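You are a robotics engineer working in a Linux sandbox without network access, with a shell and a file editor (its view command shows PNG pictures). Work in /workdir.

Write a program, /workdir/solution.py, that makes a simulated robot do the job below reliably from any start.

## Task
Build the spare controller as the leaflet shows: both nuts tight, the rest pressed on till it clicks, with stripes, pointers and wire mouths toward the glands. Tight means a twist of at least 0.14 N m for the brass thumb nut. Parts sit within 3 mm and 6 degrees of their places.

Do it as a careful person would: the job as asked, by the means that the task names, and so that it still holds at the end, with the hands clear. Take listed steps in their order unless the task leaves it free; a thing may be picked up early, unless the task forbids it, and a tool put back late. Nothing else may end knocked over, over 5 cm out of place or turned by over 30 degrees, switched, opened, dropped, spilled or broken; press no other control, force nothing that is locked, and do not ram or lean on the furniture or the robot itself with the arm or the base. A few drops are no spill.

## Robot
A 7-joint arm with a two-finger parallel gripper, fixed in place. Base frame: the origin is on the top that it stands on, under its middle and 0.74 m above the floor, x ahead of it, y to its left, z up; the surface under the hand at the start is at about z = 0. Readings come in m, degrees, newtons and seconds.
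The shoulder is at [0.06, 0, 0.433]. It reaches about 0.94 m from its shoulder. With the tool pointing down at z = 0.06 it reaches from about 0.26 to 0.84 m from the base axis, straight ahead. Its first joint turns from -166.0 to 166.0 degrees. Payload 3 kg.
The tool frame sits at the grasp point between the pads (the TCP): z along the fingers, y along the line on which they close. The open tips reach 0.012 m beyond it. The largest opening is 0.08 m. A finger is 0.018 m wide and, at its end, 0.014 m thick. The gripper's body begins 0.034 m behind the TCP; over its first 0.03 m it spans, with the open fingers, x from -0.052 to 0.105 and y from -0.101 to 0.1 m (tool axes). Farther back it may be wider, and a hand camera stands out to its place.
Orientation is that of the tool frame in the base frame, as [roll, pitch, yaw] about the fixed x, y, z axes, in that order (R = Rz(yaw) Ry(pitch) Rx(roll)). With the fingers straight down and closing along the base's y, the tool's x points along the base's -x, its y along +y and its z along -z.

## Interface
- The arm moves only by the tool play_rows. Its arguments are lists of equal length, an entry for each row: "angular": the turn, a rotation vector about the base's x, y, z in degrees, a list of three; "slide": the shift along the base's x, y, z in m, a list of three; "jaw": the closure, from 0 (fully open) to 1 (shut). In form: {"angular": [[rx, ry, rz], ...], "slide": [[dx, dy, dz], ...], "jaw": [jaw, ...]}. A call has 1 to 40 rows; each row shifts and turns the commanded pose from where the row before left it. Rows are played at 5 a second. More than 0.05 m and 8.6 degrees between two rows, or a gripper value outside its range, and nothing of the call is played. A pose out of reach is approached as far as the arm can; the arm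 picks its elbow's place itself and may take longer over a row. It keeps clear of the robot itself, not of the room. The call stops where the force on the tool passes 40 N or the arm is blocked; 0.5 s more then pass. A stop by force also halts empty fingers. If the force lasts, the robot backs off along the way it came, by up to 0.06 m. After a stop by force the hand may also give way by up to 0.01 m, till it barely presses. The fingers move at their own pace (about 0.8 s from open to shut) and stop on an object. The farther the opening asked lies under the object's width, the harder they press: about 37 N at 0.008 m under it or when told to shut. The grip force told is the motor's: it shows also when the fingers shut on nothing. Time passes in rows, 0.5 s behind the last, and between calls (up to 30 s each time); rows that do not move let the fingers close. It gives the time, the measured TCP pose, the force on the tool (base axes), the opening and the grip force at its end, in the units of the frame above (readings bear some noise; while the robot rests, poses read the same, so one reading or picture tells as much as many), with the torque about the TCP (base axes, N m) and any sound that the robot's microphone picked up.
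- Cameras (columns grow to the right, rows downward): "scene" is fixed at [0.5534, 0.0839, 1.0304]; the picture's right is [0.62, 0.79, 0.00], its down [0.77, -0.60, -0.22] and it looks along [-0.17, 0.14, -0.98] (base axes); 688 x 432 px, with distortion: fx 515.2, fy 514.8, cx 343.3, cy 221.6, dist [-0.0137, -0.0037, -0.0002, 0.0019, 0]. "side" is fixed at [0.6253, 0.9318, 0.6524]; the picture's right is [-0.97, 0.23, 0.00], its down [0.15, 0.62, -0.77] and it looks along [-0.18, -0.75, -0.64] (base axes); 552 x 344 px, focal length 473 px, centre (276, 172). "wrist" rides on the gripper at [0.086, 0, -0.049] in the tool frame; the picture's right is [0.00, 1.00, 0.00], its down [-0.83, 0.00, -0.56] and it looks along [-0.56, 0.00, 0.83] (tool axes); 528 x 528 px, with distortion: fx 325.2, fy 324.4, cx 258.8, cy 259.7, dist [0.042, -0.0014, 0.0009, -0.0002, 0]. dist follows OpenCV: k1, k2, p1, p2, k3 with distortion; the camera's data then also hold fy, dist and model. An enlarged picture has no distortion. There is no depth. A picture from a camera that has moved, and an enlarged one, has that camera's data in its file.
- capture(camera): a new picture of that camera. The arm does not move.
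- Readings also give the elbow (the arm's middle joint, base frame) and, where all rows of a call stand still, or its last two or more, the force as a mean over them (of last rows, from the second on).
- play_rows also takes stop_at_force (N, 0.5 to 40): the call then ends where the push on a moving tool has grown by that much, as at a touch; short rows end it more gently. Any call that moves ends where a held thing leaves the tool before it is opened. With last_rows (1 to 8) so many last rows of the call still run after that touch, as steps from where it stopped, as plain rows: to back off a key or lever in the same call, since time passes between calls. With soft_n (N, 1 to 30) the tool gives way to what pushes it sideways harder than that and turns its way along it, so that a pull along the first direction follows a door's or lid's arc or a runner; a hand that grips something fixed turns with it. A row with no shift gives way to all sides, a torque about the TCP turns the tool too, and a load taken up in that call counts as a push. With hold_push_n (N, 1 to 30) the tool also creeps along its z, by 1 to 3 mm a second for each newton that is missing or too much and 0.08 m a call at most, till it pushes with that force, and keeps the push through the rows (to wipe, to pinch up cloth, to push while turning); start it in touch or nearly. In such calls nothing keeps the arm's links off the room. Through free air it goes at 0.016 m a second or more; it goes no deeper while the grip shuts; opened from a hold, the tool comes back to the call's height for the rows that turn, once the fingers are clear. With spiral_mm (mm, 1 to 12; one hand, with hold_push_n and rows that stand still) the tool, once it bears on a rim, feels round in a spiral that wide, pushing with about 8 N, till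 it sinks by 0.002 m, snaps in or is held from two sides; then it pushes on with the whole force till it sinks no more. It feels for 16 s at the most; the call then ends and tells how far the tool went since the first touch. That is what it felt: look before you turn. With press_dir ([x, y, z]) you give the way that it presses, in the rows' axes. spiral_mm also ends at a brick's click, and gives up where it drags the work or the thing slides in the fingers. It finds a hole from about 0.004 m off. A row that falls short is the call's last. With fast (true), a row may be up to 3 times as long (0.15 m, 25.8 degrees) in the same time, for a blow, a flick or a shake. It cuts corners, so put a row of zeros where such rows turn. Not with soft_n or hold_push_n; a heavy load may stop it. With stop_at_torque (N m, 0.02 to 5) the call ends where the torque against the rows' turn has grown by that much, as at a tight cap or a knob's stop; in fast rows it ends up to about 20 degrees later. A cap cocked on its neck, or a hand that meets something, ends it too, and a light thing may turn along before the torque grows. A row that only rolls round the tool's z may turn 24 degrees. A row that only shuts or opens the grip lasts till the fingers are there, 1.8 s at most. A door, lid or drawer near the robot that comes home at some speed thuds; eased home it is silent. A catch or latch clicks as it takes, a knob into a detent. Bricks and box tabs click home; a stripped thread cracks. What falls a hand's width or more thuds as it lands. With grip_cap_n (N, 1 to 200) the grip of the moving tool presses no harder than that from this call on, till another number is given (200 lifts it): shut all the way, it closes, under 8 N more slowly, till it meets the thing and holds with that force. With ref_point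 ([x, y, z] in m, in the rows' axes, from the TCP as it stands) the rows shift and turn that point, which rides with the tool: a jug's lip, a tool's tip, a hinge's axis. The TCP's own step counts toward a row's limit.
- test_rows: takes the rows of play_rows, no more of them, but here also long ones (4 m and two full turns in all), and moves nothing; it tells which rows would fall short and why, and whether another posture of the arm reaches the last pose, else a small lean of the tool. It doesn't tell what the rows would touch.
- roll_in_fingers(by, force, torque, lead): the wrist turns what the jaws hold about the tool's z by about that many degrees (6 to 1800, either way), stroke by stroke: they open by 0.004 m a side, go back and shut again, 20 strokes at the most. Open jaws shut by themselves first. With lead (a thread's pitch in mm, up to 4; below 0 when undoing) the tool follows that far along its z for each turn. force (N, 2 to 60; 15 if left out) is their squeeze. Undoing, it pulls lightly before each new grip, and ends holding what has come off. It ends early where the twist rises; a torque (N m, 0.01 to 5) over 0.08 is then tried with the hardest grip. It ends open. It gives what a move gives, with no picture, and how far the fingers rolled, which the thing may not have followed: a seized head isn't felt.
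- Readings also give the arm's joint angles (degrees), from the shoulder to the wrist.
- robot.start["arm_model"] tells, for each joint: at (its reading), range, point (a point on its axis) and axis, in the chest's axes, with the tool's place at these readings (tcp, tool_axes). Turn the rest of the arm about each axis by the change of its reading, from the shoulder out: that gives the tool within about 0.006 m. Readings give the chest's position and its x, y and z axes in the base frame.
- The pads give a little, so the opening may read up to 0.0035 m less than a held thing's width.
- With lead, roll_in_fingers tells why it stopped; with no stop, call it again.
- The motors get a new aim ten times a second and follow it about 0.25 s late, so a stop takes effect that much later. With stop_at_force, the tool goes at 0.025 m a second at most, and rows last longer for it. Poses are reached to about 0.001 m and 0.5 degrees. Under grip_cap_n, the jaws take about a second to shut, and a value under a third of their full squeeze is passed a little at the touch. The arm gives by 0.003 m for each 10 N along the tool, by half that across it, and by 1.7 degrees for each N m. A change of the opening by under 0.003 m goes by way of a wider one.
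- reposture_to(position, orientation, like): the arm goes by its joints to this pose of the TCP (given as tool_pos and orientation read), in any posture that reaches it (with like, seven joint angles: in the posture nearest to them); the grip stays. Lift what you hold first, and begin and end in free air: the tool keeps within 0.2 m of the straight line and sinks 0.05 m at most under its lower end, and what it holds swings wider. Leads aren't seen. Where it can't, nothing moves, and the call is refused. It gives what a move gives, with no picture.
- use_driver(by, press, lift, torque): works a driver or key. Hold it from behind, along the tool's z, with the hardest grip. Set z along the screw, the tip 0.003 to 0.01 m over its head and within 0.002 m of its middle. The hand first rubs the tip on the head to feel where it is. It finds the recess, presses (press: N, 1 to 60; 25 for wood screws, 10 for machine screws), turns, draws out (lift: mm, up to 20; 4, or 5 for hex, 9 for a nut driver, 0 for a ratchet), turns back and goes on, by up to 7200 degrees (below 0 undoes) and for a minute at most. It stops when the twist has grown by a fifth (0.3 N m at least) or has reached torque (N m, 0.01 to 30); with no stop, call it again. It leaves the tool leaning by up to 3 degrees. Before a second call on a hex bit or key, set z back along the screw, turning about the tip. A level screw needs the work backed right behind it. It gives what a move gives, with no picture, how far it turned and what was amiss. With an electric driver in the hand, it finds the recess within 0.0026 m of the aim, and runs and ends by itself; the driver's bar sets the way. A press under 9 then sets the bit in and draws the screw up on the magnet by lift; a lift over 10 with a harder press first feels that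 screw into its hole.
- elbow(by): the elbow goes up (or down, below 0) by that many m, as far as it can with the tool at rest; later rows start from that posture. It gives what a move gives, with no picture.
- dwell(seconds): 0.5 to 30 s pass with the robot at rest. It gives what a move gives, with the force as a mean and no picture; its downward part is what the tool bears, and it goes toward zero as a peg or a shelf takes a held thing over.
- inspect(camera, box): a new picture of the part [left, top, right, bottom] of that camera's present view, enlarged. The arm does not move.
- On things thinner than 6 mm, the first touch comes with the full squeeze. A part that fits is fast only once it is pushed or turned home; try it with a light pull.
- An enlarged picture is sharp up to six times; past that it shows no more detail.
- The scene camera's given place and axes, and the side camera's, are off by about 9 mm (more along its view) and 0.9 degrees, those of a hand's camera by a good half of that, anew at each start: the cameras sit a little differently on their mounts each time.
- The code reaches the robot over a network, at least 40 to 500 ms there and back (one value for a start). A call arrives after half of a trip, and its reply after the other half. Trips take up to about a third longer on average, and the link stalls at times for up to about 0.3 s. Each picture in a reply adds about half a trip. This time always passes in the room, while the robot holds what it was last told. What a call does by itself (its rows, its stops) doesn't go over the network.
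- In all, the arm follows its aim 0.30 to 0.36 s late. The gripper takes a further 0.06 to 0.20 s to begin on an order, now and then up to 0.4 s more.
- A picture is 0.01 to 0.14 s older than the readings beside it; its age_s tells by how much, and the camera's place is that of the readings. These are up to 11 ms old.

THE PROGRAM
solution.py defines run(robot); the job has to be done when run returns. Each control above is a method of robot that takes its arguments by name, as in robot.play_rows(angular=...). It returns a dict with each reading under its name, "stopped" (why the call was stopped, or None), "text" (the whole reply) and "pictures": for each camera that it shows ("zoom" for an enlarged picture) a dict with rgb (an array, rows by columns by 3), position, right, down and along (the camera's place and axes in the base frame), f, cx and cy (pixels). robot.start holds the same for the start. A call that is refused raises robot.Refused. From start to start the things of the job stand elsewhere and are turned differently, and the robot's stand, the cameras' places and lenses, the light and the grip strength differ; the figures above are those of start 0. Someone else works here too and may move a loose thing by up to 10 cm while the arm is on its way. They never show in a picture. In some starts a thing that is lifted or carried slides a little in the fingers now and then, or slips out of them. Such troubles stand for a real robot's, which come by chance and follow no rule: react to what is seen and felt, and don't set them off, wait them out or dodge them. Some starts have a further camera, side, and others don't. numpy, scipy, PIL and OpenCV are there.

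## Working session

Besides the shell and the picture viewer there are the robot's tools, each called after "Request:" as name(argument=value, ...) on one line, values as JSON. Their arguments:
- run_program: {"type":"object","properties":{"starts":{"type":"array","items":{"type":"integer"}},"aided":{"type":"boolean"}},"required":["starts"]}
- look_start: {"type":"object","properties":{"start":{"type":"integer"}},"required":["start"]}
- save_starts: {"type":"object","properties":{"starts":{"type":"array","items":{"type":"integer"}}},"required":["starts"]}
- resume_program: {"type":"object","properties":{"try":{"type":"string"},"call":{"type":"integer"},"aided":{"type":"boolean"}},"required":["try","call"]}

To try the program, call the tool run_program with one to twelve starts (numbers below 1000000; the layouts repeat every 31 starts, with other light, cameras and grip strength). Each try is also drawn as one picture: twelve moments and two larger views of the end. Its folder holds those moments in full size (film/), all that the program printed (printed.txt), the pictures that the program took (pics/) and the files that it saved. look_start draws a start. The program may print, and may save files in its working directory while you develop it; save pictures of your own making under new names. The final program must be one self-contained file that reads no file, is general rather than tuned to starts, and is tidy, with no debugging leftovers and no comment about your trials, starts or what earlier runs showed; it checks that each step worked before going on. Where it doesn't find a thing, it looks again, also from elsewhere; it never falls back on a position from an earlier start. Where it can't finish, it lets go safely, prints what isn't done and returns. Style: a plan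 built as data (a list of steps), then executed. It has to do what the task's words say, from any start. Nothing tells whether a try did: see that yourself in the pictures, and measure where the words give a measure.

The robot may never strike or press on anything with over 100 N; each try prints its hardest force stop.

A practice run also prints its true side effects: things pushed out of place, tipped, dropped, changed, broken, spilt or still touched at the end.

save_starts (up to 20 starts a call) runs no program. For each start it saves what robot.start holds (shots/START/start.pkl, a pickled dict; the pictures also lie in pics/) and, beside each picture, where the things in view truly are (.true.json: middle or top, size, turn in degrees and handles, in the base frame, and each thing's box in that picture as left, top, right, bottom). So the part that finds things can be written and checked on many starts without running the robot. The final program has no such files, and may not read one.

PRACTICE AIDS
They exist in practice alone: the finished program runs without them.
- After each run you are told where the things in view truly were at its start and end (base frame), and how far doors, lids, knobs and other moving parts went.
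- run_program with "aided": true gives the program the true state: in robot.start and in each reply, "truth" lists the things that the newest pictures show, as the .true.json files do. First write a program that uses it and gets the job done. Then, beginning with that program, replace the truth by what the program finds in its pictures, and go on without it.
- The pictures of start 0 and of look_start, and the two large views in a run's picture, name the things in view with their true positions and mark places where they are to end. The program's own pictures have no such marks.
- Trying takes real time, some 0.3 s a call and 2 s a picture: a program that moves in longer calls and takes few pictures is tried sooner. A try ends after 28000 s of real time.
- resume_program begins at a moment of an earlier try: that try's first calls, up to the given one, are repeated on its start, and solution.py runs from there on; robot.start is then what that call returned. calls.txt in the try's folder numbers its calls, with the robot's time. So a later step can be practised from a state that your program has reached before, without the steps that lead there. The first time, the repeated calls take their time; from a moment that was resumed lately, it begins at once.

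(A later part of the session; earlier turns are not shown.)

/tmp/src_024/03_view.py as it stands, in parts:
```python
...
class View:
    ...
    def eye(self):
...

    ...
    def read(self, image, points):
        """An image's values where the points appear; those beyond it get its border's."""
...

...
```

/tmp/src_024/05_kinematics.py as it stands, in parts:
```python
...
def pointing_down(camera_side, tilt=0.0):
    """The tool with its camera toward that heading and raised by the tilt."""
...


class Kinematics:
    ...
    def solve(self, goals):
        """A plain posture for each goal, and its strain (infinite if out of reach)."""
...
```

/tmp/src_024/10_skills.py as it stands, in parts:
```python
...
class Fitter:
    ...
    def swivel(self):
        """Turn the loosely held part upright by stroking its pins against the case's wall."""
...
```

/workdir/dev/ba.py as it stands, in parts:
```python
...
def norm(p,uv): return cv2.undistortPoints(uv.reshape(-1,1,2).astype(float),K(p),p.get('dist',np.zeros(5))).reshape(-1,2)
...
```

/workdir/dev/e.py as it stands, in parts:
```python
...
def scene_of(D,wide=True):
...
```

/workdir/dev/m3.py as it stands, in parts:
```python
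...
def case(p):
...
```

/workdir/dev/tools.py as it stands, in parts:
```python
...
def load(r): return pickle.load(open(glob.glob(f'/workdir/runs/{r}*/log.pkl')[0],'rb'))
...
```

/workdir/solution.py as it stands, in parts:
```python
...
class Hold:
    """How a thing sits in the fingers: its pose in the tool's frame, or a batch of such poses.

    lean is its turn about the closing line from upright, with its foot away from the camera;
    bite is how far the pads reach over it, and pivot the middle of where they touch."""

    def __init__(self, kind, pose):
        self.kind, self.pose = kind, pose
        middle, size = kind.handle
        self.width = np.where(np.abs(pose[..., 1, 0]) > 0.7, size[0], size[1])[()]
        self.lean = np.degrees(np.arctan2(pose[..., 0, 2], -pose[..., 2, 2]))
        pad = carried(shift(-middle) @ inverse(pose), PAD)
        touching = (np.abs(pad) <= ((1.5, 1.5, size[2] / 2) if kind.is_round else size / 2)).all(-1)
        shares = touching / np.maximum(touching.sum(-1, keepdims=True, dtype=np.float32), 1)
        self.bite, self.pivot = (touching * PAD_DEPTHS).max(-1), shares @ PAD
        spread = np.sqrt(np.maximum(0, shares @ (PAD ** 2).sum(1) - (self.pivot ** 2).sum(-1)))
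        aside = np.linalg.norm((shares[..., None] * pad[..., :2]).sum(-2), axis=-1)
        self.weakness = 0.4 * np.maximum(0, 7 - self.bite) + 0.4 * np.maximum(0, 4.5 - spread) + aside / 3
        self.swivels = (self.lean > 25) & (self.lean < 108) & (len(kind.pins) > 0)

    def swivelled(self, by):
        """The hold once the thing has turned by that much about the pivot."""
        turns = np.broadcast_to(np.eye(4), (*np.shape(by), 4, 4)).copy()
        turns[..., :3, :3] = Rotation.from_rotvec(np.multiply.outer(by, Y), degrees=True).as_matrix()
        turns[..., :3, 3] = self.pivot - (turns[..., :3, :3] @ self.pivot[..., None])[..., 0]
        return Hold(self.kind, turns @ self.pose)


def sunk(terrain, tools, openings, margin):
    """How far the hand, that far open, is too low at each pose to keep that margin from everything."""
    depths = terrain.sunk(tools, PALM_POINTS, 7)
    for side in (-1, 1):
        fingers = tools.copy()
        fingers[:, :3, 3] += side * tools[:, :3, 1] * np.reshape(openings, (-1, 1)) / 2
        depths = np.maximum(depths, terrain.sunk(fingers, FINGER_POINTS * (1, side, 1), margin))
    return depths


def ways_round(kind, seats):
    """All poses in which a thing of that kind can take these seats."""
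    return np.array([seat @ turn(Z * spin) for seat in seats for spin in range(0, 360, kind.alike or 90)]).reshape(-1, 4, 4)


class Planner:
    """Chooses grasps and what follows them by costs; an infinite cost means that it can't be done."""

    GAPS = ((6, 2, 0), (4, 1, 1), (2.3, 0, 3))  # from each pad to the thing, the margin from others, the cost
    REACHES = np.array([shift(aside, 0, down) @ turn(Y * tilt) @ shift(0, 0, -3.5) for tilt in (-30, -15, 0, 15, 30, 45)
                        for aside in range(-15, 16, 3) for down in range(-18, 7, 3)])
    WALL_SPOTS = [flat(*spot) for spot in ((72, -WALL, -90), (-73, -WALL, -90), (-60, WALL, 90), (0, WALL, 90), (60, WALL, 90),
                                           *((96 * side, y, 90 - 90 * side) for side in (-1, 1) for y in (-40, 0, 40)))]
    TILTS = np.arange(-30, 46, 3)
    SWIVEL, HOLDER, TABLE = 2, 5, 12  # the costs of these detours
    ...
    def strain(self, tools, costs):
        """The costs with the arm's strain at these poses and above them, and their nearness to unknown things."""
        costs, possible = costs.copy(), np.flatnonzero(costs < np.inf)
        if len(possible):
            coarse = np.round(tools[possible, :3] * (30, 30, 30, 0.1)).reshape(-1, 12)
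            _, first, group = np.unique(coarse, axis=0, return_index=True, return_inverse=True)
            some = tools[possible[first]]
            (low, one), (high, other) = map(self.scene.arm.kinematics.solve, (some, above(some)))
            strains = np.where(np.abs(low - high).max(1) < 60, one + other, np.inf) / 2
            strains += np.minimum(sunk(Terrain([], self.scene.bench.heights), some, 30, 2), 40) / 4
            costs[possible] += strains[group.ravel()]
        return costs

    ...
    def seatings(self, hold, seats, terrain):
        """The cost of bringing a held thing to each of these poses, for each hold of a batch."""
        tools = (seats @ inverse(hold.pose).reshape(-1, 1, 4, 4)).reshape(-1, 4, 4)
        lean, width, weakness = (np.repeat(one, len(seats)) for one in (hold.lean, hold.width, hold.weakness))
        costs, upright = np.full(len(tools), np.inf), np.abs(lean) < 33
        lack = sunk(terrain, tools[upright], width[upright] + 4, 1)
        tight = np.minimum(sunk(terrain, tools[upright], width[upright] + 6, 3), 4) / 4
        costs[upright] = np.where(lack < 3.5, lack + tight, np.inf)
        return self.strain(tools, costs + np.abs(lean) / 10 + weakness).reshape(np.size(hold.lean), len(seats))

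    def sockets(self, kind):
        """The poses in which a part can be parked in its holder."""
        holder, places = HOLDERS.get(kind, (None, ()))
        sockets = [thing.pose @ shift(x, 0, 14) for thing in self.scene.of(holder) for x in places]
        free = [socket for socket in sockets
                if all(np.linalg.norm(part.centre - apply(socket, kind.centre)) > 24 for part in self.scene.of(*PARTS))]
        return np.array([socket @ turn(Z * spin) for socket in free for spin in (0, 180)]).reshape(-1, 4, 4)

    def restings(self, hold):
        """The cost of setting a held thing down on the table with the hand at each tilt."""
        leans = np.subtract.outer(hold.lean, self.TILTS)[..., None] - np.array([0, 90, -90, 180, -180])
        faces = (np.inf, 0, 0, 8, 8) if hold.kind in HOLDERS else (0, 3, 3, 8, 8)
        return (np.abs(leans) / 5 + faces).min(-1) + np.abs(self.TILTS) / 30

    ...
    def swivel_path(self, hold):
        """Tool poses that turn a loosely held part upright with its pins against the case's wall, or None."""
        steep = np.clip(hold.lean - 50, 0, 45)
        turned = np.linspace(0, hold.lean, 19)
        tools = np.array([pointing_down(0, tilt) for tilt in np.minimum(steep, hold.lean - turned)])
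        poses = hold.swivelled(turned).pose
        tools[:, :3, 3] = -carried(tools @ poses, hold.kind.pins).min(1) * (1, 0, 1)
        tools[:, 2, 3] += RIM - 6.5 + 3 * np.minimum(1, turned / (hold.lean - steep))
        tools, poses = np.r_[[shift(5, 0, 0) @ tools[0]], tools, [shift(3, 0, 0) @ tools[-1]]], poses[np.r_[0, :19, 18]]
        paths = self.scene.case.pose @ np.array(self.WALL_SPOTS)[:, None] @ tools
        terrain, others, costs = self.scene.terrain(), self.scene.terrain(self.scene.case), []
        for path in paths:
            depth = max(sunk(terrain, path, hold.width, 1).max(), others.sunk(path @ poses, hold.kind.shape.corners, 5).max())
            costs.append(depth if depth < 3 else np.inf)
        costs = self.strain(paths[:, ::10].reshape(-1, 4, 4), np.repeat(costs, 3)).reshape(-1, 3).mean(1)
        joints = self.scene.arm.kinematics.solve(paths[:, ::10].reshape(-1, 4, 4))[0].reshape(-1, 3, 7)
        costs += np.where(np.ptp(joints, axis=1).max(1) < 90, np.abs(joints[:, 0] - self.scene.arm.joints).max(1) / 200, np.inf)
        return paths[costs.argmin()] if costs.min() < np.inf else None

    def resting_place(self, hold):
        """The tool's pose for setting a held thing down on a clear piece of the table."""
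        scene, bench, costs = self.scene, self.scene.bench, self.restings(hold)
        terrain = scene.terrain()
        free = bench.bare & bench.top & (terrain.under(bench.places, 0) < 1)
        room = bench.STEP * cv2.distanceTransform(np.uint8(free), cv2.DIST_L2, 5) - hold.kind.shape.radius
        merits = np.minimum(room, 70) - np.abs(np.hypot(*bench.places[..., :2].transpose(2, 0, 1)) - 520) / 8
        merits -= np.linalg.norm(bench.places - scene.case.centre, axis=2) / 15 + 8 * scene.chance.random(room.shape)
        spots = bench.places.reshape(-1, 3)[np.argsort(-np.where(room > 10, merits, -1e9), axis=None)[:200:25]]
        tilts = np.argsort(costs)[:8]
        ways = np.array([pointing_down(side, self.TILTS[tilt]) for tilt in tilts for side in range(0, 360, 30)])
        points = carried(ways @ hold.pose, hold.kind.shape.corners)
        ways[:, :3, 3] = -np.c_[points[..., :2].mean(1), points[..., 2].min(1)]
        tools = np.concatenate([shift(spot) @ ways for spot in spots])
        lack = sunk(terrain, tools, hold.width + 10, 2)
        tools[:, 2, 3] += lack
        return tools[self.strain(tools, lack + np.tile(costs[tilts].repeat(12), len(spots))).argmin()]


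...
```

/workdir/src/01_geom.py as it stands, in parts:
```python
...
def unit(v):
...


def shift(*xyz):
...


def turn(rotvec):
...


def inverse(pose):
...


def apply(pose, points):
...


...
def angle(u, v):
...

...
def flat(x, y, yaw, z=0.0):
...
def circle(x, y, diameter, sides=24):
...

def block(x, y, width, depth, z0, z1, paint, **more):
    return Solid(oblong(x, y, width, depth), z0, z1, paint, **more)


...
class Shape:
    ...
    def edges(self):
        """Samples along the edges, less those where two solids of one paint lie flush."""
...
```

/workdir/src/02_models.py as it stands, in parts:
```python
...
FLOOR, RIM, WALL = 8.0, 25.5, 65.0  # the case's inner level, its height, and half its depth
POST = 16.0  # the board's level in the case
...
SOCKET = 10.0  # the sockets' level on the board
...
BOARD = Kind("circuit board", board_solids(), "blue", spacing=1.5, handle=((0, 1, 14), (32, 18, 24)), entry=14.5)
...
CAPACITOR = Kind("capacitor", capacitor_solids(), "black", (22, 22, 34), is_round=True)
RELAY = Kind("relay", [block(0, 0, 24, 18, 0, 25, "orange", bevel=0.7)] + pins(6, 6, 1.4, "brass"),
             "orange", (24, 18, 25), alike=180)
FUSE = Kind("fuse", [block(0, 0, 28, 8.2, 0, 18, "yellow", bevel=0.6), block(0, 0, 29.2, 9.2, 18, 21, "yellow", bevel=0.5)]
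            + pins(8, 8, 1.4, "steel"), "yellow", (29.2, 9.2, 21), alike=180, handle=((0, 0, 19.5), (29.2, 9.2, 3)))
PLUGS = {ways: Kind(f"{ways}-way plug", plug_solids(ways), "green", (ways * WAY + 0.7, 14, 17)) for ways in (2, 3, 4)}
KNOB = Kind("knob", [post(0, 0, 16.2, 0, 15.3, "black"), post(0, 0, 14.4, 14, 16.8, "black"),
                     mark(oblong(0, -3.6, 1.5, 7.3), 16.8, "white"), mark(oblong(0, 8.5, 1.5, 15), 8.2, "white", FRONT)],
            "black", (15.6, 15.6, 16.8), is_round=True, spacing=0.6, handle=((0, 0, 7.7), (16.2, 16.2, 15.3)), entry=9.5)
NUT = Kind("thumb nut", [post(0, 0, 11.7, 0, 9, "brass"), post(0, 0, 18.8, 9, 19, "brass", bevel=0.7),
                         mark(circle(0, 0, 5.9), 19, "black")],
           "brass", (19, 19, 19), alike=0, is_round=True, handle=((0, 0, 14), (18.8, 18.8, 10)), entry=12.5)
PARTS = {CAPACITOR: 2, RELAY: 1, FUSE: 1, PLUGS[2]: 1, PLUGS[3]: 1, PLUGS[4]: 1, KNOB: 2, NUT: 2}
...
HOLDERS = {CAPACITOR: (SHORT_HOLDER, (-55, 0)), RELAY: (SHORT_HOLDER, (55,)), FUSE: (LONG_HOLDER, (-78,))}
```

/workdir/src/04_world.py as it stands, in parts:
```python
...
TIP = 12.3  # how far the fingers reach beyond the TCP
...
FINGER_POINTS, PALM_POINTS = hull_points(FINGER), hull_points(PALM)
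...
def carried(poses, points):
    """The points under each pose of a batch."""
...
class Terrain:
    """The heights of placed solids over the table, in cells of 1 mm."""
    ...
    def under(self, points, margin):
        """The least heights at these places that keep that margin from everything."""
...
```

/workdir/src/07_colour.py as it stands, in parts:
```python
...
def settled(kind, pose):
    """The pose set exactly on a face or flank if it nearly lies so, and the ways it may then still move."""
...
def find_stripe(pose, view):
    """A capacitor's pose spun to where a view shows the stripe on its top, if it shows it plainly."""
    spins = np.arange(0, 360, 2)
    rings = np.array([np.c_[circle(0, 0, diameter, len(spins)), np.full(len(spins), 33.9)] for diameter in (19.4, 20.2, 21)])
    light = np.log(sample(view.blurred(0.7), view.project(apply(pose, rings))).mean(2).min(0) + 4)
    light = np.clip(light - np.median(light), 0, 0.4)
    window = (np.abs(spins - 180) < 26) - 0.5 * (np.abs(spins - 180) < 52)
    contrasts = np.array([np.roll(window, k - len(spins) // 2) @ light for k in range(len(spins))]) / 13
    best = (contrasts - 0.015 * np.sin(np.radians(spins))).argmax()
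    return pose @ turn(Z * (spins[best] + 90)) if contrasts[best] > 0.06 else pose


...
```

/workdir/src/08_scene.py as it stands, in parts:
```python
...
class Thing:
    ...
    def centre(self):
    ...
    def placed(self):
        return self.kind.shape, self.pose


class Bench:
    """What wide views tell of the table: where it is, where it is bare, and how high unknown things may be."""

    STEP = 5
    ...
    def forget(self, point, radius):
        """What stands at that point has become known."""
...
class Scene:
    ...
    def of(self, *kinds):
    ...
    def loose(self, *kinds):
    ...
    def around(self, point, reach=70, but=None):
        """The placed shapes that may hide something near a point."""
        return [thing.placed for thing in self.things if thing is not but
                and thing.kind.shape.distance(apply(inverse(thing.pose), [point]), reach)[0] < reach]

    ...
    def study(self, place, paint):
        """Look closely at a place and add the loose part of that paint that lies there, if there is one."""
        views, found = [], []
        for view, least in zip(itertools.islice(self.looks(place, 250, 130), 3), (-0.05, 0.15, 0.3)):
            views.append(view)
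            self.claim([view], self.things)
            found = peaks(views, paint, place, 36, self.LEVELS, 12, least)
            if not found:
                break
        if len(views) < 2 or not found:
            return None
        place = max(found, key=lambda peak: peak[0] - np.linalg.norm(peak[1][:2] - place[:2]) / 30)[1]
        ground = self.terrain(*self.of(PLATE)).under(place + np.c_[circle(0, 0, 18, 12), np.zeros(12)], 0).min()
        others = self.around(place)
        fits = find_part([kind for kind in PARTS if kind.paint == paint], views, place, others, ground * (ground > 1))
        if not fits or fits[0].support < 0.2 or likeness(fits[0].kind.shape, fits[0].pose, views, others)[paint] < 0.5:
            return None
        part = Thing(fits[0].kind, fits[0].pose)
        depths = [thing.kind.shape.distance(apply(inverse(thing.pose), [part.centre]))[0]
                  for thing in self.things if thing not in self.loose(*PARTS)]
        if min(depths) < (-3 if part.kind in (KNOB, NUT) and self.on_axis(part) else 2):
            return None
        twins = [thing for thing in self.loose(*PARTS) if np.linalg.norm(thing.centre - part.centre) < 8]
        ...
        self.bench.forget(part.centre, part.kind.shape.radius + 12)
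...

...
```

```bash
cd /workdir; python3 - <<'EOF'
def sub(f,a,b):
    s=open(f).read(); assert s.count(a)==1,(f,a); open(f,'w').write(s.replace(a,b))
sub('src/08_scene.py','''        depths = [thing.kind.shape.distance(apply(inverse(thing.pose), [part.centre]))[0]
                  for thing in self.things if thing not in self.loose(*PARTS)]
        if min(depths) < (-3 if part.kind in (KNOB, NUT) and self.on_axis(part) else 2):
''','''        if any(np.median(thing.distance(ring(part.centre, 11))) < 2 for thing in self.things if thing not in self.loose(*PARTS)):
''')
sub('src/08_scene.py','under(place + np.c_[circle(0, 0, 18, 12), np.zeros(12)], 0)','under(ring(place, 18), 0)')
sub('src/08_scene.py','''        return self.kind.shape, self.pose

''','''        return self.kind.shape, self.pose

    def distance(self, points, most=1e3):
        return self.kind.shape.distance(apply(inverse(self.pose), points), most)

''')
sub('src/08_scene.py','''        return [thing.placed for thing in self.things if thing is not but
                and thing.kind.shape.distance(apply(inverse(thing.pose), [point]), reach)[0] < reach]''',
'''        return [thing.placed for thing in self.things if thing is not but and thing.distance([point], reach)[0] < reach]''')
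sub('src/01_geom.py','''def block(x''','''def ring(middle, diameter, count=12):
    return middle + np.c_[circle(0, 0, diameter, count), np.zeros(count)]


def block(x''')
sub('src/07_colour.py','''np.array([np.c_[circle(0, 0, diameter, len(spins)), np.full(len(spins), 33.9)] for diameter in (19.4, 20.2, 21)])''','''np.array([ring(Z * 33.9, diameter, len(spins)) for diameter in (19.4, 20.2, 21)])''')
EOF
cat > src/09_grasps.py <<'EOF'


# ---------------------------------------------------------------- holds and the choice of grasps

HOVER = 60  # how far above its goal the hand begins to come down
PAD = np.float32([(x, 0, z) for x in np.linspace(-9, 9, 13) for z in np.linspace(-5.3, TIP, 13)])
PAD_DEPTHS = np.min([9 - np.abs(PAD[:, 0]), TIP - PAD[:, 2], PAD[:, 2] + 5.3], 0)


def above(tool, by=HOVER):
    return shift(0, 0, by) @ tool


def slants(cosines):
    return np.degrees(np.arccos(np.clip(cosines, -1, 1)))


class Hold:
    """How a thing sits in the fingers: its pose in the tool's frame, or a batch of such poses.

    lean is its turn about the closing line from upright, with its foot away from the camera;
    bite is how far the pads reach over it, and pivot the middle of where they touch.
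    A hold that is given its width is a rough one: it will only do for setting the thing down."""

    def __init__(self, kind, pose, width=None):
        self.kind, self.pose, self.rough = kind, pose, width is not None
        middle, size = kind.handle
        self.width = width if self.rough else np.where(np.abs(pose[..., 1, 0]) > 0.7, size[0], size[1])[()]
        self.lean = np.degrees(np.arctan2(pose[..., 0, 2], -pose[..., 2, 2]))
        pad = carried(shift(-middle) @ inverse(pose), PAD)
        touching = (np.abs(pad) <= ((1.5, 1.5, size[2] / 2) if kind.is_round else size / 2)).all(-1)
        shares = touching / np.maximum(touching.sum(-1, keepdims=True, dtype=np.float32), 1)
        self.bite, self.pivot = (touching * PAD_DEPTHS).max(-1), shares @ PAD
        spread = np.sqrt(np.maximum(0, shares @ (PAD ** 2).sum(1) - (self.pivot ** 2).sum(-1)))
        aside = np.linalg.norm((shares[..., None] * pad[..., :2]).sum(-2), axis=-1)
        self.weakness = 0.4 * np.maximum(0, 7 - self.bite) + 0.4 * np.maximum(0, 4.5 - spread) + aside / 3

    def swivelled(self, by):
        """The hold once the thing has turned by that much about the pivot."""
        turns = np.broadcast_to(np.eye(4), (*np.shape(by), 4, 4)).copy()
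        turns[..., :3, :3] = Rotation.from_rotvec(np.multiply.outer(by, Y), degrees=True).as_matrix()
        turns[..., :3, 3] = self.pivot - (turns[..., :3, :3] @ self.pivot[..., None])[..., 0]
        return Hold(self.kind, turns @ self.pose)


def sunk(terrain, tools, openings, margin):
    """How far the hand, that far open, is too low at each pose to keep that margin from everything."""
    depths = terrain.sunk(tools, PALM_POINTS, 7)
    for side in (-1, 1):
        fingers = tools.copy()
        fingers[:, :3, 3] += side * tools[:, :3, 1] * np.reshape(openings, (-1, 1)) / 2
        depths = np.maximum(depths, terrain.sunk(fingers, FINGER_POINTS * (1, side, 1), margin))
    return depths


def ways_round(kind, seats):
    """All poses in which a thing of that kind can take these seats."""
    return np.array([seat @ turn(Z * spin) for seat in seats for spin in range(0, 360, kind.alike or 90)]).reshape(-1, 4, 4)


class Planner:
    """Chooses grasps and what follows them by costs; an infinite cost means that it can't be done."""

    GAPS = ((6, 2, 0), (4, 1, 1), (2.3, 0, 3))  # from each pad to the thing, the margin from others, the cost
    ROUGH_GAPS = ((11, 1, 0.5), (6, 1, 0), (2.5, 0, 2))
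    REACHES = np.array([shift(aside, 0, down) @ turn(Y * tilt) @ shift(0, 0, -3.5) for tilt in (-30, -15, 0, 15, 30, 45)
                        for aside in range(-15, 16, 3) for down in range(-18, 7, 3)])
    ROUGH_REACHES = np.array([turn(Z * side) @ shift(aside, 0, 0) @ pointing_down(0, tilt) for side in range(0, 360, 10)
                              for tilt in (-30, -15, 0, 15, 30, 42) for aside in (-8, -4, 0, 4, 8)])
    WALL_SPOTS = np.array([flat(*spot) for spot in (
        (72, -WALL, -90), (-73, -WALL, -90), *((x, WALL, 90) for x in (-70, -35, 0, 35, 70)),
        *((96 * side, y, 90 - 90 * side) for side in (-1, 1) for y in (-40, 0, 40)))])
    TILTS = np.arange(-30, 46, 3)
    SWIVEL, HOLDER, TABLE, ROUGH = 2, 5, 12, 6  # the costs of these detours

    def __init__(self, scene):
        self.scene, self.failed = scene, []

    def strain(self, tools, costs):
        """The costs with the arm's strain at these poses and above them, and their nearness to unknown things."""
        costs, possible = costs.copy(), np.flatnonzero(costs < np.inf)
        if len(possible):
            coarse = np.round(tools[possible, :3] * (30, 30, 30, 0.1)).reshape(-1, 12)
            _, first, group = np.unique(coarse, axis=0, return_index=True, return_inverse=True)
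            some = tools[possible[first]]
            (low, one), (high, other) = map(self.scene.arm.kinematics.solve, (some, above(some)))
            strains = np.where(np.abs(low - high).max(1) < 60, one + other, np.inf) / 2
            strains += np.minimum(sunk(Terrain([], self.scene.bench.heights), some, 30, 2), 60) / 3
            costs[possible] += strains[group.ravel()]
        return costs

    def grasp_costs(self, tools, costs):
        """The costs with the hand's tilt, its strain and its nearness to grasps that have failed."""
        for failed in self.failed:
            alike = (tools[:, :3, :3] * failed[:3, :3]).sum((1, 2)) > 2.9
            costs = costs + 5 * (alike & (np.linalg.norm(tools[:, :3, 3] - failed[:3, 3], axis=1) < 15))
        return self.strain(tools, costs + slants(-tools[:, 2, 2]) / 20)

    def grasps(self, thing):
        """Tool poses from which the pads can close squarely on a thing, with the gap beside each pad and the costs."""
        kind, middle, tools = thing.kind, apply(thing.pose, thing.kind.handle[0]), [np.zeros((0, 4, 4))]
        for azimuth in range(0, 360, 10 if kind.is_round else 90):
            closing = (thing.pose @ turn(Z * azimuth))[:3, 0]
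            if abs(closing[2]) < 0.45:
                frame, ahead = shift(middle), unit(np.cross(Z, closing))
                frame[:3, :3] = np.c_[ahead, closing, np.cross(ahead, closing)]
                hold = Hold(kind, inverse(frame @ self.REACHES) @ thing.pose)
                tools.append(frame @ self.REACHES[(hold.bite > 2) & (hold.weakness < hold.weakness.min() + 2.5)])
        tools = np.concatenate(tools)
        terrain, found = self.scene.terrain(*[thing] * (kind in PARTS)), []
        widths = Hold(kind, inverse(tools) @ thing.pose).width
        closed, up = sunk(terrain, tools, widths + 2.5, 0), unit(Z - tools[:, :3, 1] * tools[:, 2, 1:2])
        left = closed < 20
        for spare, margin, cost in self.GAPS:
            raised = tools[left]
            lifts = np.maximum(closed[left], sunk(terrain, raised, widths[left] + 2 * spare, margin))
            raised[:, :3, 3] += up[left] * (lifts / up[left, 2])[:, None]
            found.append((raised, np.full(len(raised), spare), np.full(len(raised), cost)))
            left[left] = lifts > closed[left] + 0.5
        tools, spares, costs = map(np.concatenate, zip(*found))
        hold = Hold(kind, inverse(tools) @ thing.pose)
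        costs = self.grasp_costs(tools, np.where(hold.bite > 2, costs + hold.weakness, np.inf))
        order = np.argsort(costs)[:np.isfinite(costs).sum()]
        keep = order[np.sort(np.unique(np.round(tools[order, :3] * (20, 20, 20, 0.6)), axis=0, return_index=True)[1])[:1000]]
        return tools[keep], spares[keep], costs[keep]

    def rough_grasp(self, thing):
        """The best grasp from any side, for a part in a tight place; it may turn as the fingers close."""
        kind, skin = thing.kind, thing.kind.shape.skin(2.5).points
        body = np.r_[skin, kind.shape.edges.points[::3]]
        body = apply(thing.pose, body[body[:, 2] > -0.1])

        def spans(tools, depth):
            """From where to where the body lies between the pads, less that much of their tips."""
            across, along, down = carried(inverse(tools), body).transpose(2, 0, 1)
            between = (np.abs(across) < 8.5) & (down < TIP - depth)
            return np.where(between, along, 99).min(1), np.where(between, along, -99).max(1)

        tools = shift(thing.centre) @ self.ROUGH_REACHES
        low, high = spans(tools, -99)
        tools[:, :3, 3] += tools[:, :3, 1] * ((low + high) / 2)[:, None]
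        widths, terrain, found = high - low, self.scene.terrain(), []
        closed = sunk(self.scene.terrain(thing), tools, widths, 0)
        along = np.abs(tools[:, :3, 1] @ thing.pose[:3, :3])
        askew = slants(np.maximum(along[:, 2], np.hypot(*along[:, :2].T) if kind.is_round else along[:, :2].max(1)))
        for spare, margin, cost in self.ROUGH_GAPS:
            raised = tools.copy()
            raised[:, 2, 3] += np.maximum(closed, sunk(terrain, tools, widths + 2 * spare, margin))
            full = np.ptp(spans(raised, -99), axis=0) - 1.0
            bite = sum(-np.subtract(*spans(raised, depth)) > full for depth in range(1, 8))
            aside = np.abs(carried(inverse(raised), [thing.centre])[:, 0, 0])
            costs = np.where((bite >= 3) & (aside < 11), cost + 0.8 * (7 - bite) + aside / 3 + askew / 8, np.inf)
            found.append((raised, np.full(len(tools), spare), costs))
        tools, spares, costs = map(np.concatenate, zip(*found))
        costs = self.grasp_costs(tools, costs)
        best = costs.argmin()
        hold = Hold(kind, inverse(tools[best]) @ thing.pose, widths[best % len(widths)])
        return SimpleNamespace(thing=thing, cost=costs[best] + self.ROUGH, hold=hold, spare=spares[best])

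    def seatings(self, hold, seats, terrain):
        """The cost of bringing a held thing to each of these poses, for each hold of a batch."""
        tools = (seats @ inverse(hold.pose).reshape(-1, 1, 4, 4)).reshape(-1, 4, 4)
        lean, width, weakness = (np.repeat(one, len(seats)) for one in (hold.lean, hold.width, hold.weakness))
        costs, upright = np.full(len(tools), np.inf), (np.abs(lean) < 33) & (not hold.rough)
        lack = sunk(terrain, tools[upright], width[upright] + 4, 1)
        tight = np.minimum(sunk(terrain, tools[upright], width[upright] + 6, 3), 4) / 4
        costs[upright] = np.where(lack < 3.5, lack + tight, np.inf)
        return self.strain(tools, costs + np.abs(lean) / 10 + weakness).reshape(np.size(hold.lean), len(seats))

    def sockets(self, kind):
        """The poses in which a part can be parked in its holder."""
        holder, places = HOLDERS.get(kind, (None, ()))
        sockets = [thing.pose @ shift(x, 0, 14) for thing in self.scene.of(holder) for x in places]
        free = [socket for socket in sockets
                if all(np.linalg.norm(part.centre - apply(socket, kind.centre)) > 24 for part in self.scene.of(*PARTS))]
        return np.array([socket @ turn(Z * spin) for socket in free for spin in (0, 180)]).reshape(-1, 4, 4)

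    def restings(self, hold):
        """The cost of setting a held thing down on the table with the hand at each tilt."""
        x, y, z = np.moveaxis(np.array([pointing_down(0, tilt)[2] for tilt in self.TILTS]) @ hold.pose, -1, 0)[:3]
        flank = np.hypot(x, y) if hold.kind.is_round else np.maximum(np.abs(x), np.abs(y))
        faces = (np.inf, 0, 8) if hold.kind in HOLDERS else (0, 3, 8)  # upright, on a flank, upside down
        return (slants(np.stack([z, flank, -z], -1)) / 5 + faces).min(-1) + np.abs(self.TILTS) / 30

    def choices(self, hold, seats, *without):
        """For each hold of a batch: the costs of each seat, each socket in a holder, the table and a swivel."""
        board, table = self.scene.terrain(*without, ground=POST + SOCKET), self.scene.terrain(*without)
        detour, sockets = bool(len(seats)), self.sockets(hold.kind)

        def standings(one):
            return self.seatings(one, seats, board), self.seatings(one, sockets, table) + detour * self.HOLDER

        swivels, lean = np.full((np.size(hold.lean), 1), np.inf), np.ravel(hold.lean)
        leaning = (lean > 8) & (lean < 108)
        if detour and len(hold.kind.pins) and leaning.any() and not hold.rough:
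            upright = Hold(hold.kind, hold.pose.reshape(-1, 4, 4)[leaning]).swivelled(lean[leaning])
            swivels[leaning, 0] = np.hstack(standings(upright)).min(1) + self.SWIVEL + np.maximum(0, lean[leaning] - 95) / 4
        return (*standings(hold), self.restings(hold).reshape(-1, len(self.TILTS)) + detour * self.TABLE, swivels)

    def grasp_for(self, thing, seats):
        """The best grasp for taking a thing to one of the seats, or just away."""
        tools, spares, costs = self.grasps(thing)
        grasp, detour = SimpleNamespace(thing=thing, cost=np.inf), bool(len(seats)) * self.TABLE
        if len(tools):
            poses = inverse(tools) @ thing.pose
            costs += np.hstack(self.choices(Hold(thing.kind, poses), seats, thing)).min(1)
            best = costs.argmin()
            grasp = SimpleNamespace(thing=thing, cost=costs[best], hold=Hold(thing.kind, poses[best]), spare=spares[best])
        if thing.kind in PARTS and grasp.cost > self.ROUGH + detour:
            rough = self.rough_grasp(thing)
            rough.cost += detour
            grasp = min(grasp, rough, key=lambda one: one.cost)
        return grasp

    def swivel_path(self, hold):
        """Tool poses that turn a loosely held part upright with its pins against the case's wall, or None."""
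        scene, turned, paths, costs = self.scene, np.linspace(0, hold.lean + 6, 19), [], []
        poses, terrain, others = hold.swivelled(turned).pose, scene.terrain(), scene.terrain(scene.case)
        for slant, cost in ((50, 0), (65, 1.5), (75, 4)):  # the part's lean against the room at the first touch
            tilts = np.clip(hold.lean - turned, 0, np.clip(hold.lean - slant, 0, 45))
            tools = np.array([pointing_down(0, tilt) for tilt in tilts])
            pins, depths = carried(tools @ poses, hold.kind.pins), 5 + np.maximum(0, hold.lean - turned - tilts) / 13
            tools[:, 0, 3], tools[:, 2, 3] = -1 - pins[..., 0].min(1), RIM - depths - pins[..., 2].max(1)
            steps = np.r_[0, :19, 18]
            tools = tools[steps]
            tools[[0, -1], 0, 3] += 5
            for path in scene.case.pose @ self.WALL_SPOTS[:, None] @ tools:
                lacks = np.maximum(sunk(terrain, path, hold.width, 1), others.sunk(path @ poses[steps], hold.kind.shape.corners, 4))
                lifts = np.minimum(lacks, depths[steps] - 4.5)
                path[:, 2, 3] += lifts
                paths.append(path)
                costs.append(cost + lacks.max() if (lacks - lifts).max() < 2.5 else np.inf)
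        stages = np.array(paths)[:, ::10].reshape(-1, 4, 4)
        costs = self.strain(stages, np.repeat(costs, 3)).reshape(-1, 3).mean(1)
        joints = scene.arm.kinematics.solve(stages)[0].reshape(-1, 3, 7)
        costs += np.where(np.ptp(joints, axis=1).max(1) < 90, np.abs(joints[:, 0] - scene.arm.joints).max(1) / 200, np.inf)
        return paths[costs.argmin()] if costs.min() < np.inf else None

    def resting_place(self, hold):
        """The tool's pose for setting a held thing down on a clear piece of the table."""
        scene, bench, costs = self.scene, self.scene.bench, self.restings(hold)
        terrain = scene.terrain()
        free = bench.bare & bench.top & (terrain.under(bench.places, 0) < 1)
        room = bench.STEP * cv2.distanceTransform(np.uint8(free), cv2.DIST_L2, 5) - hold.kind.shape.radius
        merits = np.minimum(room, 70) - np.abs(np.hypot(*bench.places[..., :2].transpose(2, 0, 1)) - 520) / 8
        merits -= np.linalg.norm(bench.places - scene.case.centre, axis=2) / 15 + 8 * scene.chance.random(room.shape)
        spots = bench.places.reshape(-1, 3)[np.argsort(-np.where(room > 10, merits, -1e9), axis=None)[:200:25]]
        tilts = np.argsort(costs)[:8]
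        ways = np.array([pointing_down(side, self.TILTS[tilt]) for tilt in tilts for side in range(0, 360, 30)])
        points = carried(ways @ hold.pose, hold.kind.shape.corners)
        ways[:, :3, 3] = -np.c_[points[..., :2].mean(1), points[..., 2].min(1)]
        tools = np.concatenate([shift(spot) @ ways for spot in spots])
        lack = sunk(terrain, tools, hold.width + 10, 2)
        tools[:, 2, 3] += lack
        return tools[self.strain(tools, lack + np.tile(costs[tilts].repeat(12), len(spots))).argmin()]
EOF
cat > dev/g1.py <<'EOF'
from e import *
import resource
SEATS={CAPACITOR:[(-36,33,10),(-4,33,10)],RELAY:[(-52,-2,10)],FUSE:[(38,0,10)],PLUGS[2]:[(-50,-36,10)],PLUGS[3]:[(-12,-36,10)],PLUGS[4]:[(32,-36,10)],KNOB:[(34,34,10.5),(66,34,10.5)],NUT:[(-72,36,2),(72,-14,2)]}
LIM=float(os.environ.get('LIM',6))
def show(g,t0,extra=''):
    t=g.thing; s=f"{t.kind.name:13} r{np.hypot(*t.centre[:2]):4.0f} z{t.centre[2]:3.0f} t{angle(t.pose[:3,2],Z):3.0f} cost {g.cost:5.1f}"
    if g.cost<np.inf:
        T=t.pose@inverse(g.hold.pose); s+=f" lean{g.hold.lean:4.0f} tilt{angle(-T[:3,2],Z):3.0f} w{g.hold.width:3.0f} bite{g.hold.bite:4.1f} gap{g.spare} {'ROUGH' if g.hold.rough else ''}"
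    return s+f" {extra} {time.time()-t0:.1f}s"
def play(S,P,t,seats):
    for k in range(4):
        W=ways_round(t.kind,seats); t0=time.time(); g=P.grasp_for(t,W); ex=''
        if g.cost==np.inf: print(show(g,t0,'!!!!!!')); return False
        S.things.remove(t); h=g.hold; c=P.choices(h,W); L=[x.min(initial=np.inf) for x in c]; way=np.argmin(L)
        if way==3:
            p=P.swivel_path(h); ex+='!!!!!nopath ' if p is None else f"swivel at {apply(inverse(S.case.pose),p[-1][:3,3]).round()[:2]} t{angle(-p[0][:3,2],Z):.0f} "; h=h.swivelled(h.lean); c=P.choices(h,W); way=np.argmin([x.min(initial=np.inf) for x in c[:3]])
        ex+=['seat','PARK','TABLE'][way]; s=show(g,t0,ex)
        if g.cost>LIM or way or '!' in s: print(s)
        t.pose=W[c[0].argmin()] if way==0 else P.sockets(t.kind)[c[1].argmin()] if way==1 else P.resting_place(h)@h.pose; S.things.append(t)
        if way==2: t.pose=settled(t.kind,t.pose)[0] if settled(t.kind,t.pose)[0] is not None else t.pose
        if way==0: seats.pop(c[0].argmin()*len(seats)//c[0].size)
        if way==0 or not len(W): return True
    print('!!!! loop'); return False
if __name__=='__main__':
  for r in sys.argv[1:]:
    D=load(r); S=scene_of(D); P=Planner(S); print('==',r); T0=time.time()
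    for t in S.of(*PARTS): S.bench.forget(t.centre,t.kind.shape.radius+12)
    for t in S.of(*PARTS):
        c=apply(inverse(S.case.pose),t.centre)
        if abs(c[0])<96 and abs(c[1])<65: play(S,P,t,[])
    B=S.case.pose@shift(0,0,16)
    for kind,seats in [(BOARD,[(0,0,0)]),(NUT,SEATS[NUT])]+[(k,v) for k,v in SEATS.items() if k is not NUT]:
        seats=[B@shift(s) for s in seats]
        for t in S.of(kind)[:len(seats)]:
            if not play(S,P,t,seats): t.pose=seats.pop()
    print(f'{time.time()-T0:.0f} s')
  print(resource.getrusage(0).ru_maxrss//1000,'MB',len(FINGER_POINTS),len(PALM_POINTS))
EOF
cd dev; export OMP_NUM_THREADS=1; (python3 g1.py 024_start0 024_start32 024_start33 024_start34 020_start74 > /tmp/g1a.txt 2>&1 &  python3 g1.py 021_start75 021_start76 021_start77 021_start81 021_start86 > /tmp/g1b.txt 2>&1; wait); cat /tmp/g1a.txt /tmp/g1b.txt
```

```text
== 024_start0
3-way plug    r 592 z 24 t  0 cost   0.0 lean  -0 tilt  0 w 24 bite 8.8 gap6.0  TABLE 0.4s
fuse          r 357 z  5 t 90 cost   6.8 lean  90 tilt  0 w 29 bite 7.3 gap6.0  swivel at [ 95. -40.] t40 seat 1.6s
4-way plug    r 464 z 16 t  0 cost  12.0 lean   0 tilt  0 w 31 bite 8.8 gap6.0  TABLE 0.4s
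26 s
== 024_start32
3-way plug    r 535 z 25 t  0 cost   0.0 lean   0 tilt  0 w 24 bite 7.3 gap6.0  TABLE 0.7s
capacitor     r 256 z 12 t 90 cost  21.7 lean 132 tilt 42 w 35 bite 7.3 gap11.0 ROUGH TABLE 1.3s
fuse          r 352 z  5 t 90 cost   7.5 lean  90 tilt  0 w 29 bite 7.3 gap6.0  swivel at [ 94. -40.] t40 seat 1.7s
27 s
== 024_start33
capacitor     r 555 z 19 t 90 cost   1.6 lean  90 tilt  8 w 22 bite 4.4 gap6.0  TABLE 1.1s
capacitor     r 469 z 11 t 90 cost   7.0 lean  90 tilt  0 w 22 bite 8.8 gap6.0  swivel at [-100.  -40.] t40 PARK 2.2s
fuse          r 292 z  5 t 90 cost  21.1 lean  75 tilt 15 w 22 bite 0.0 gap11.0 ROUGH TABLE 0.9s
fuse          r 513 z  5 t 90 cost   6.7 lean  90 tilt  0 w 29 bite 7.3 gap6.0  swivel at [ 72. -70.] t40 seat 0.9s
2-way plug    r 821 z 16 t  0 cost  10.5 lean  45 tilt 45 w 16 bite 4.4 gap6.0  swivel at [-98.  40.] t0 seat 1.2s
3-way plug    r 643 z  7 t 90 cost  14.7 lean 105 tilt 15 w 24 bite 3.0 gap4.0  !!!!!nopath seat 0.9s
29 s
== 024_start34
capacitor     r 565 z 19 t 90 cost   7.3 lean  90 tilt  0 w 36 bite 8.8 gap11.0 ROUGH TABLE 1.8s
2-way plug    r 519 z 24 t  0 cost   0.0 lean  -0 tilt  0 w 16 bite 7.3 gap6.0  TABLE 0.6s
relay         r 805 z 11 t 90 cost  19.8 lean -90 tilt  0 w 26 bite 5.9 gap11.0 ROUGH TABLE 0.7s
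fuse          r 671 z  4 t 90 cost   6.8 lean  90 tilt  0 w 29 bite 7.3 gap6.0  swivel at [ 72. -64.] t25 seat 1.4s
25 s
== 020_start74
capacitor     r 585 z 32 t 10 cost   0.6 lean  -0 tilt 10 w 22 bite 7.5 gap6.0  PARK 4.8s
fuse          r 496 z 12 t 90 cost   1.5 lean -90 tilt  0 w 29 bite 5.9 gap6.0  TABLE 0.4s
4-way plug    r 519 z 24 t  0 cost   1.0 lean   0 tilt  0 w 14 bite 4.4 gap6.0  TABLE 0.5s
fuse          r 458 z  5 t 90 cost   6.7 lean  90 tilt  0 w 29 bite 7.3 gap6.0  swivel at [ 72. -67.] t25 seat 1.4s
30 s
675 MB 301 829
== 021_start75
capacitor     r 648 z 20 t 90 cost  11.2 lean -90 tilt  0 w 35 bite 0.0 gap6.0 ROUGH TABLE 1.5s
fuse          r 553 z  4 t 90 cost  19.9 lean -90 tilt  0 w 25 bite 0.0 gap11.0 ROUGH TABLE 0.9s
fuse          r 531 z  5 t 90 cost   6.7 lean  90 tilt  0 w 29 bite 7.3 gap6.0  swivel at [ 98. -40.] t40 seat 1.7s
knob          r 333 z  7 t 87 cost  22.1 lean  87 tilt  1 w 16 bite 2.9 gap2.3  TABLE 1.3s
knob          r 476 z  8 t 90 cost  15.0 lean -90 tilt  0 w 16 bite 8.8 gap6.0  TABLE 0.9s
knob          r 540 z  8 t 90 cost  15.0 lean -90 tilt  0 w 16 bite 8.8 gap6.0  TABLE 0.9s
knob          r 528 z  8 t 90 cost  15.0 lean -90 tilt  0 w 16 bite 8.8 gap6.0  TABLE 0.8s
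!!!! loop
33 s
== 021_start76
4-way plug    r 506 z 24 t  0 cost   0.0 lean   0 tilt  0 w 31 bite 8.8 gap6.0  TABLE 0.5s
circuit board r 242 z 13 t  0 cost  16.4 lean  45 tilt 45 w 32 bite 8.8 gap6.0  TABLE 0.3s
relay         r 590 z  9 t 90 cost   7.9 lean  60 tilt 30 w 24 bite 7.5 gap4.0  swivel at [92. 40.] t10 seat 1.7s
fuse          r 842 z  5 t 90 cost  21.0 lean-105 tilt 15 w 22 bite 0.0 gap11.0 ROUGH TABLE 1.6s
fuse          r 441 z  5 t 90 cost  10.7 lean 105 tilt 15 w 29 bite 5.9 gap6.0  swivel at [99.  0.] t30 seat 1.6s
29 s
== 021_start77
fuse          r 577 z 13 t 90 cost   1.5 lean -90 tilt  0 w 29 bite 5.9 gap6.0  TABLE 0.3s
capacitor     r 465 z 11 t 90 cost   7.0 lean  90 tilt  0 w 22 bite 8.8 gap6.0  swivel at [ 98. -40.] t40 PARK 2.0s
fuse          r 554 z  5 t 90 cost   6.7 lean  90 tilt  0 w 29 bite 7.3 gap6.0  swivel at [101. -40.] t40 seat 1.3s
knob          r 351 z 10 t 89 cost  22.4 lean  56 tilt  0 w 17 bite 0.0 gap6.0 ROUGH TABLE 1.3s
knob          r 561 z  8 t 90 cost  15.3 lean  90 tilt  2 w 16 bite 7.3 gap6.0  TABLE 0.9s
knob          r 548 z  8 t 90 cost  15.0 lean  90 tilt  0 w 16 bite 8.8 gap6.0  TABLE 0.9s
knob          r 524 z  8 t 90 cost  15.0 lean  90 tilt  0 w 16 bite 8.8 gap6.0  TABLE 0.8s
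!!!! loop
32 s
== 021_start81
circuit board r 282 z 13 t  0 cost   6.9 lean -15 tilt 15 w 32 bite 7.5 gap6.0  seat 0.9s
capacitor     r 630 z 11 t 90 cost   7.0 lean  90 tilt  0 w 22 bite 8.8 gap6.0  swivel at [-98.  -0.] t40 PARK 2.0s
relay         r 839 z  9 t 90 cost   6.5 lean 105 tilt 15 w 24 bite 8.8 gap6.0  swivel at [ 72. -66.] t30 seat 1.7s
fuse          r 460 z  4 t 90 cost   6.7 lean  90 tilt  0 w 29 bite 7.3 gap6.0  swivel at [ 72. -64.] t25 seat 1.2s
2-way plug    r 581 z 16 t  0 cost   6.6 lean   0 tilt  0 w 14 bite 2.9 gap6.0  seat 0.5s
4-way plug    r 804 z 15 t  0 cost  22.8 lean -15 tilt 15 w 18 bite 8.8 gap6.0 ROUGH TABLE 1.0s
27 s
== 021_start86
3-way plug    r 581 z 24 t  0 cost   0.0 lean  -0 tilt  0 w 14 bite 7.3 gap6.0  TABLE 0.6s
capacitor     r 551 z 12 t 90 cost  22.0 lean -60 tilt 30 w 35 bite 1.5 gap11.0 ROUGH TABLE 1.4s
relay         r 642 z  9 t 90 cost  10.2 lean 105 tilt 15 w 24 bite 3.0 gap6.0  swivel at [ 95. -40.] t45 seat 1.4s
fuse          r 363 z  4 t 90 cost   7.3 lean  90 tilt  0 w 29 bite 7.3 gap6.0  swivel at [ 95. -40.] t40 seat 1.5s
26 s
503 MB 301 829
```

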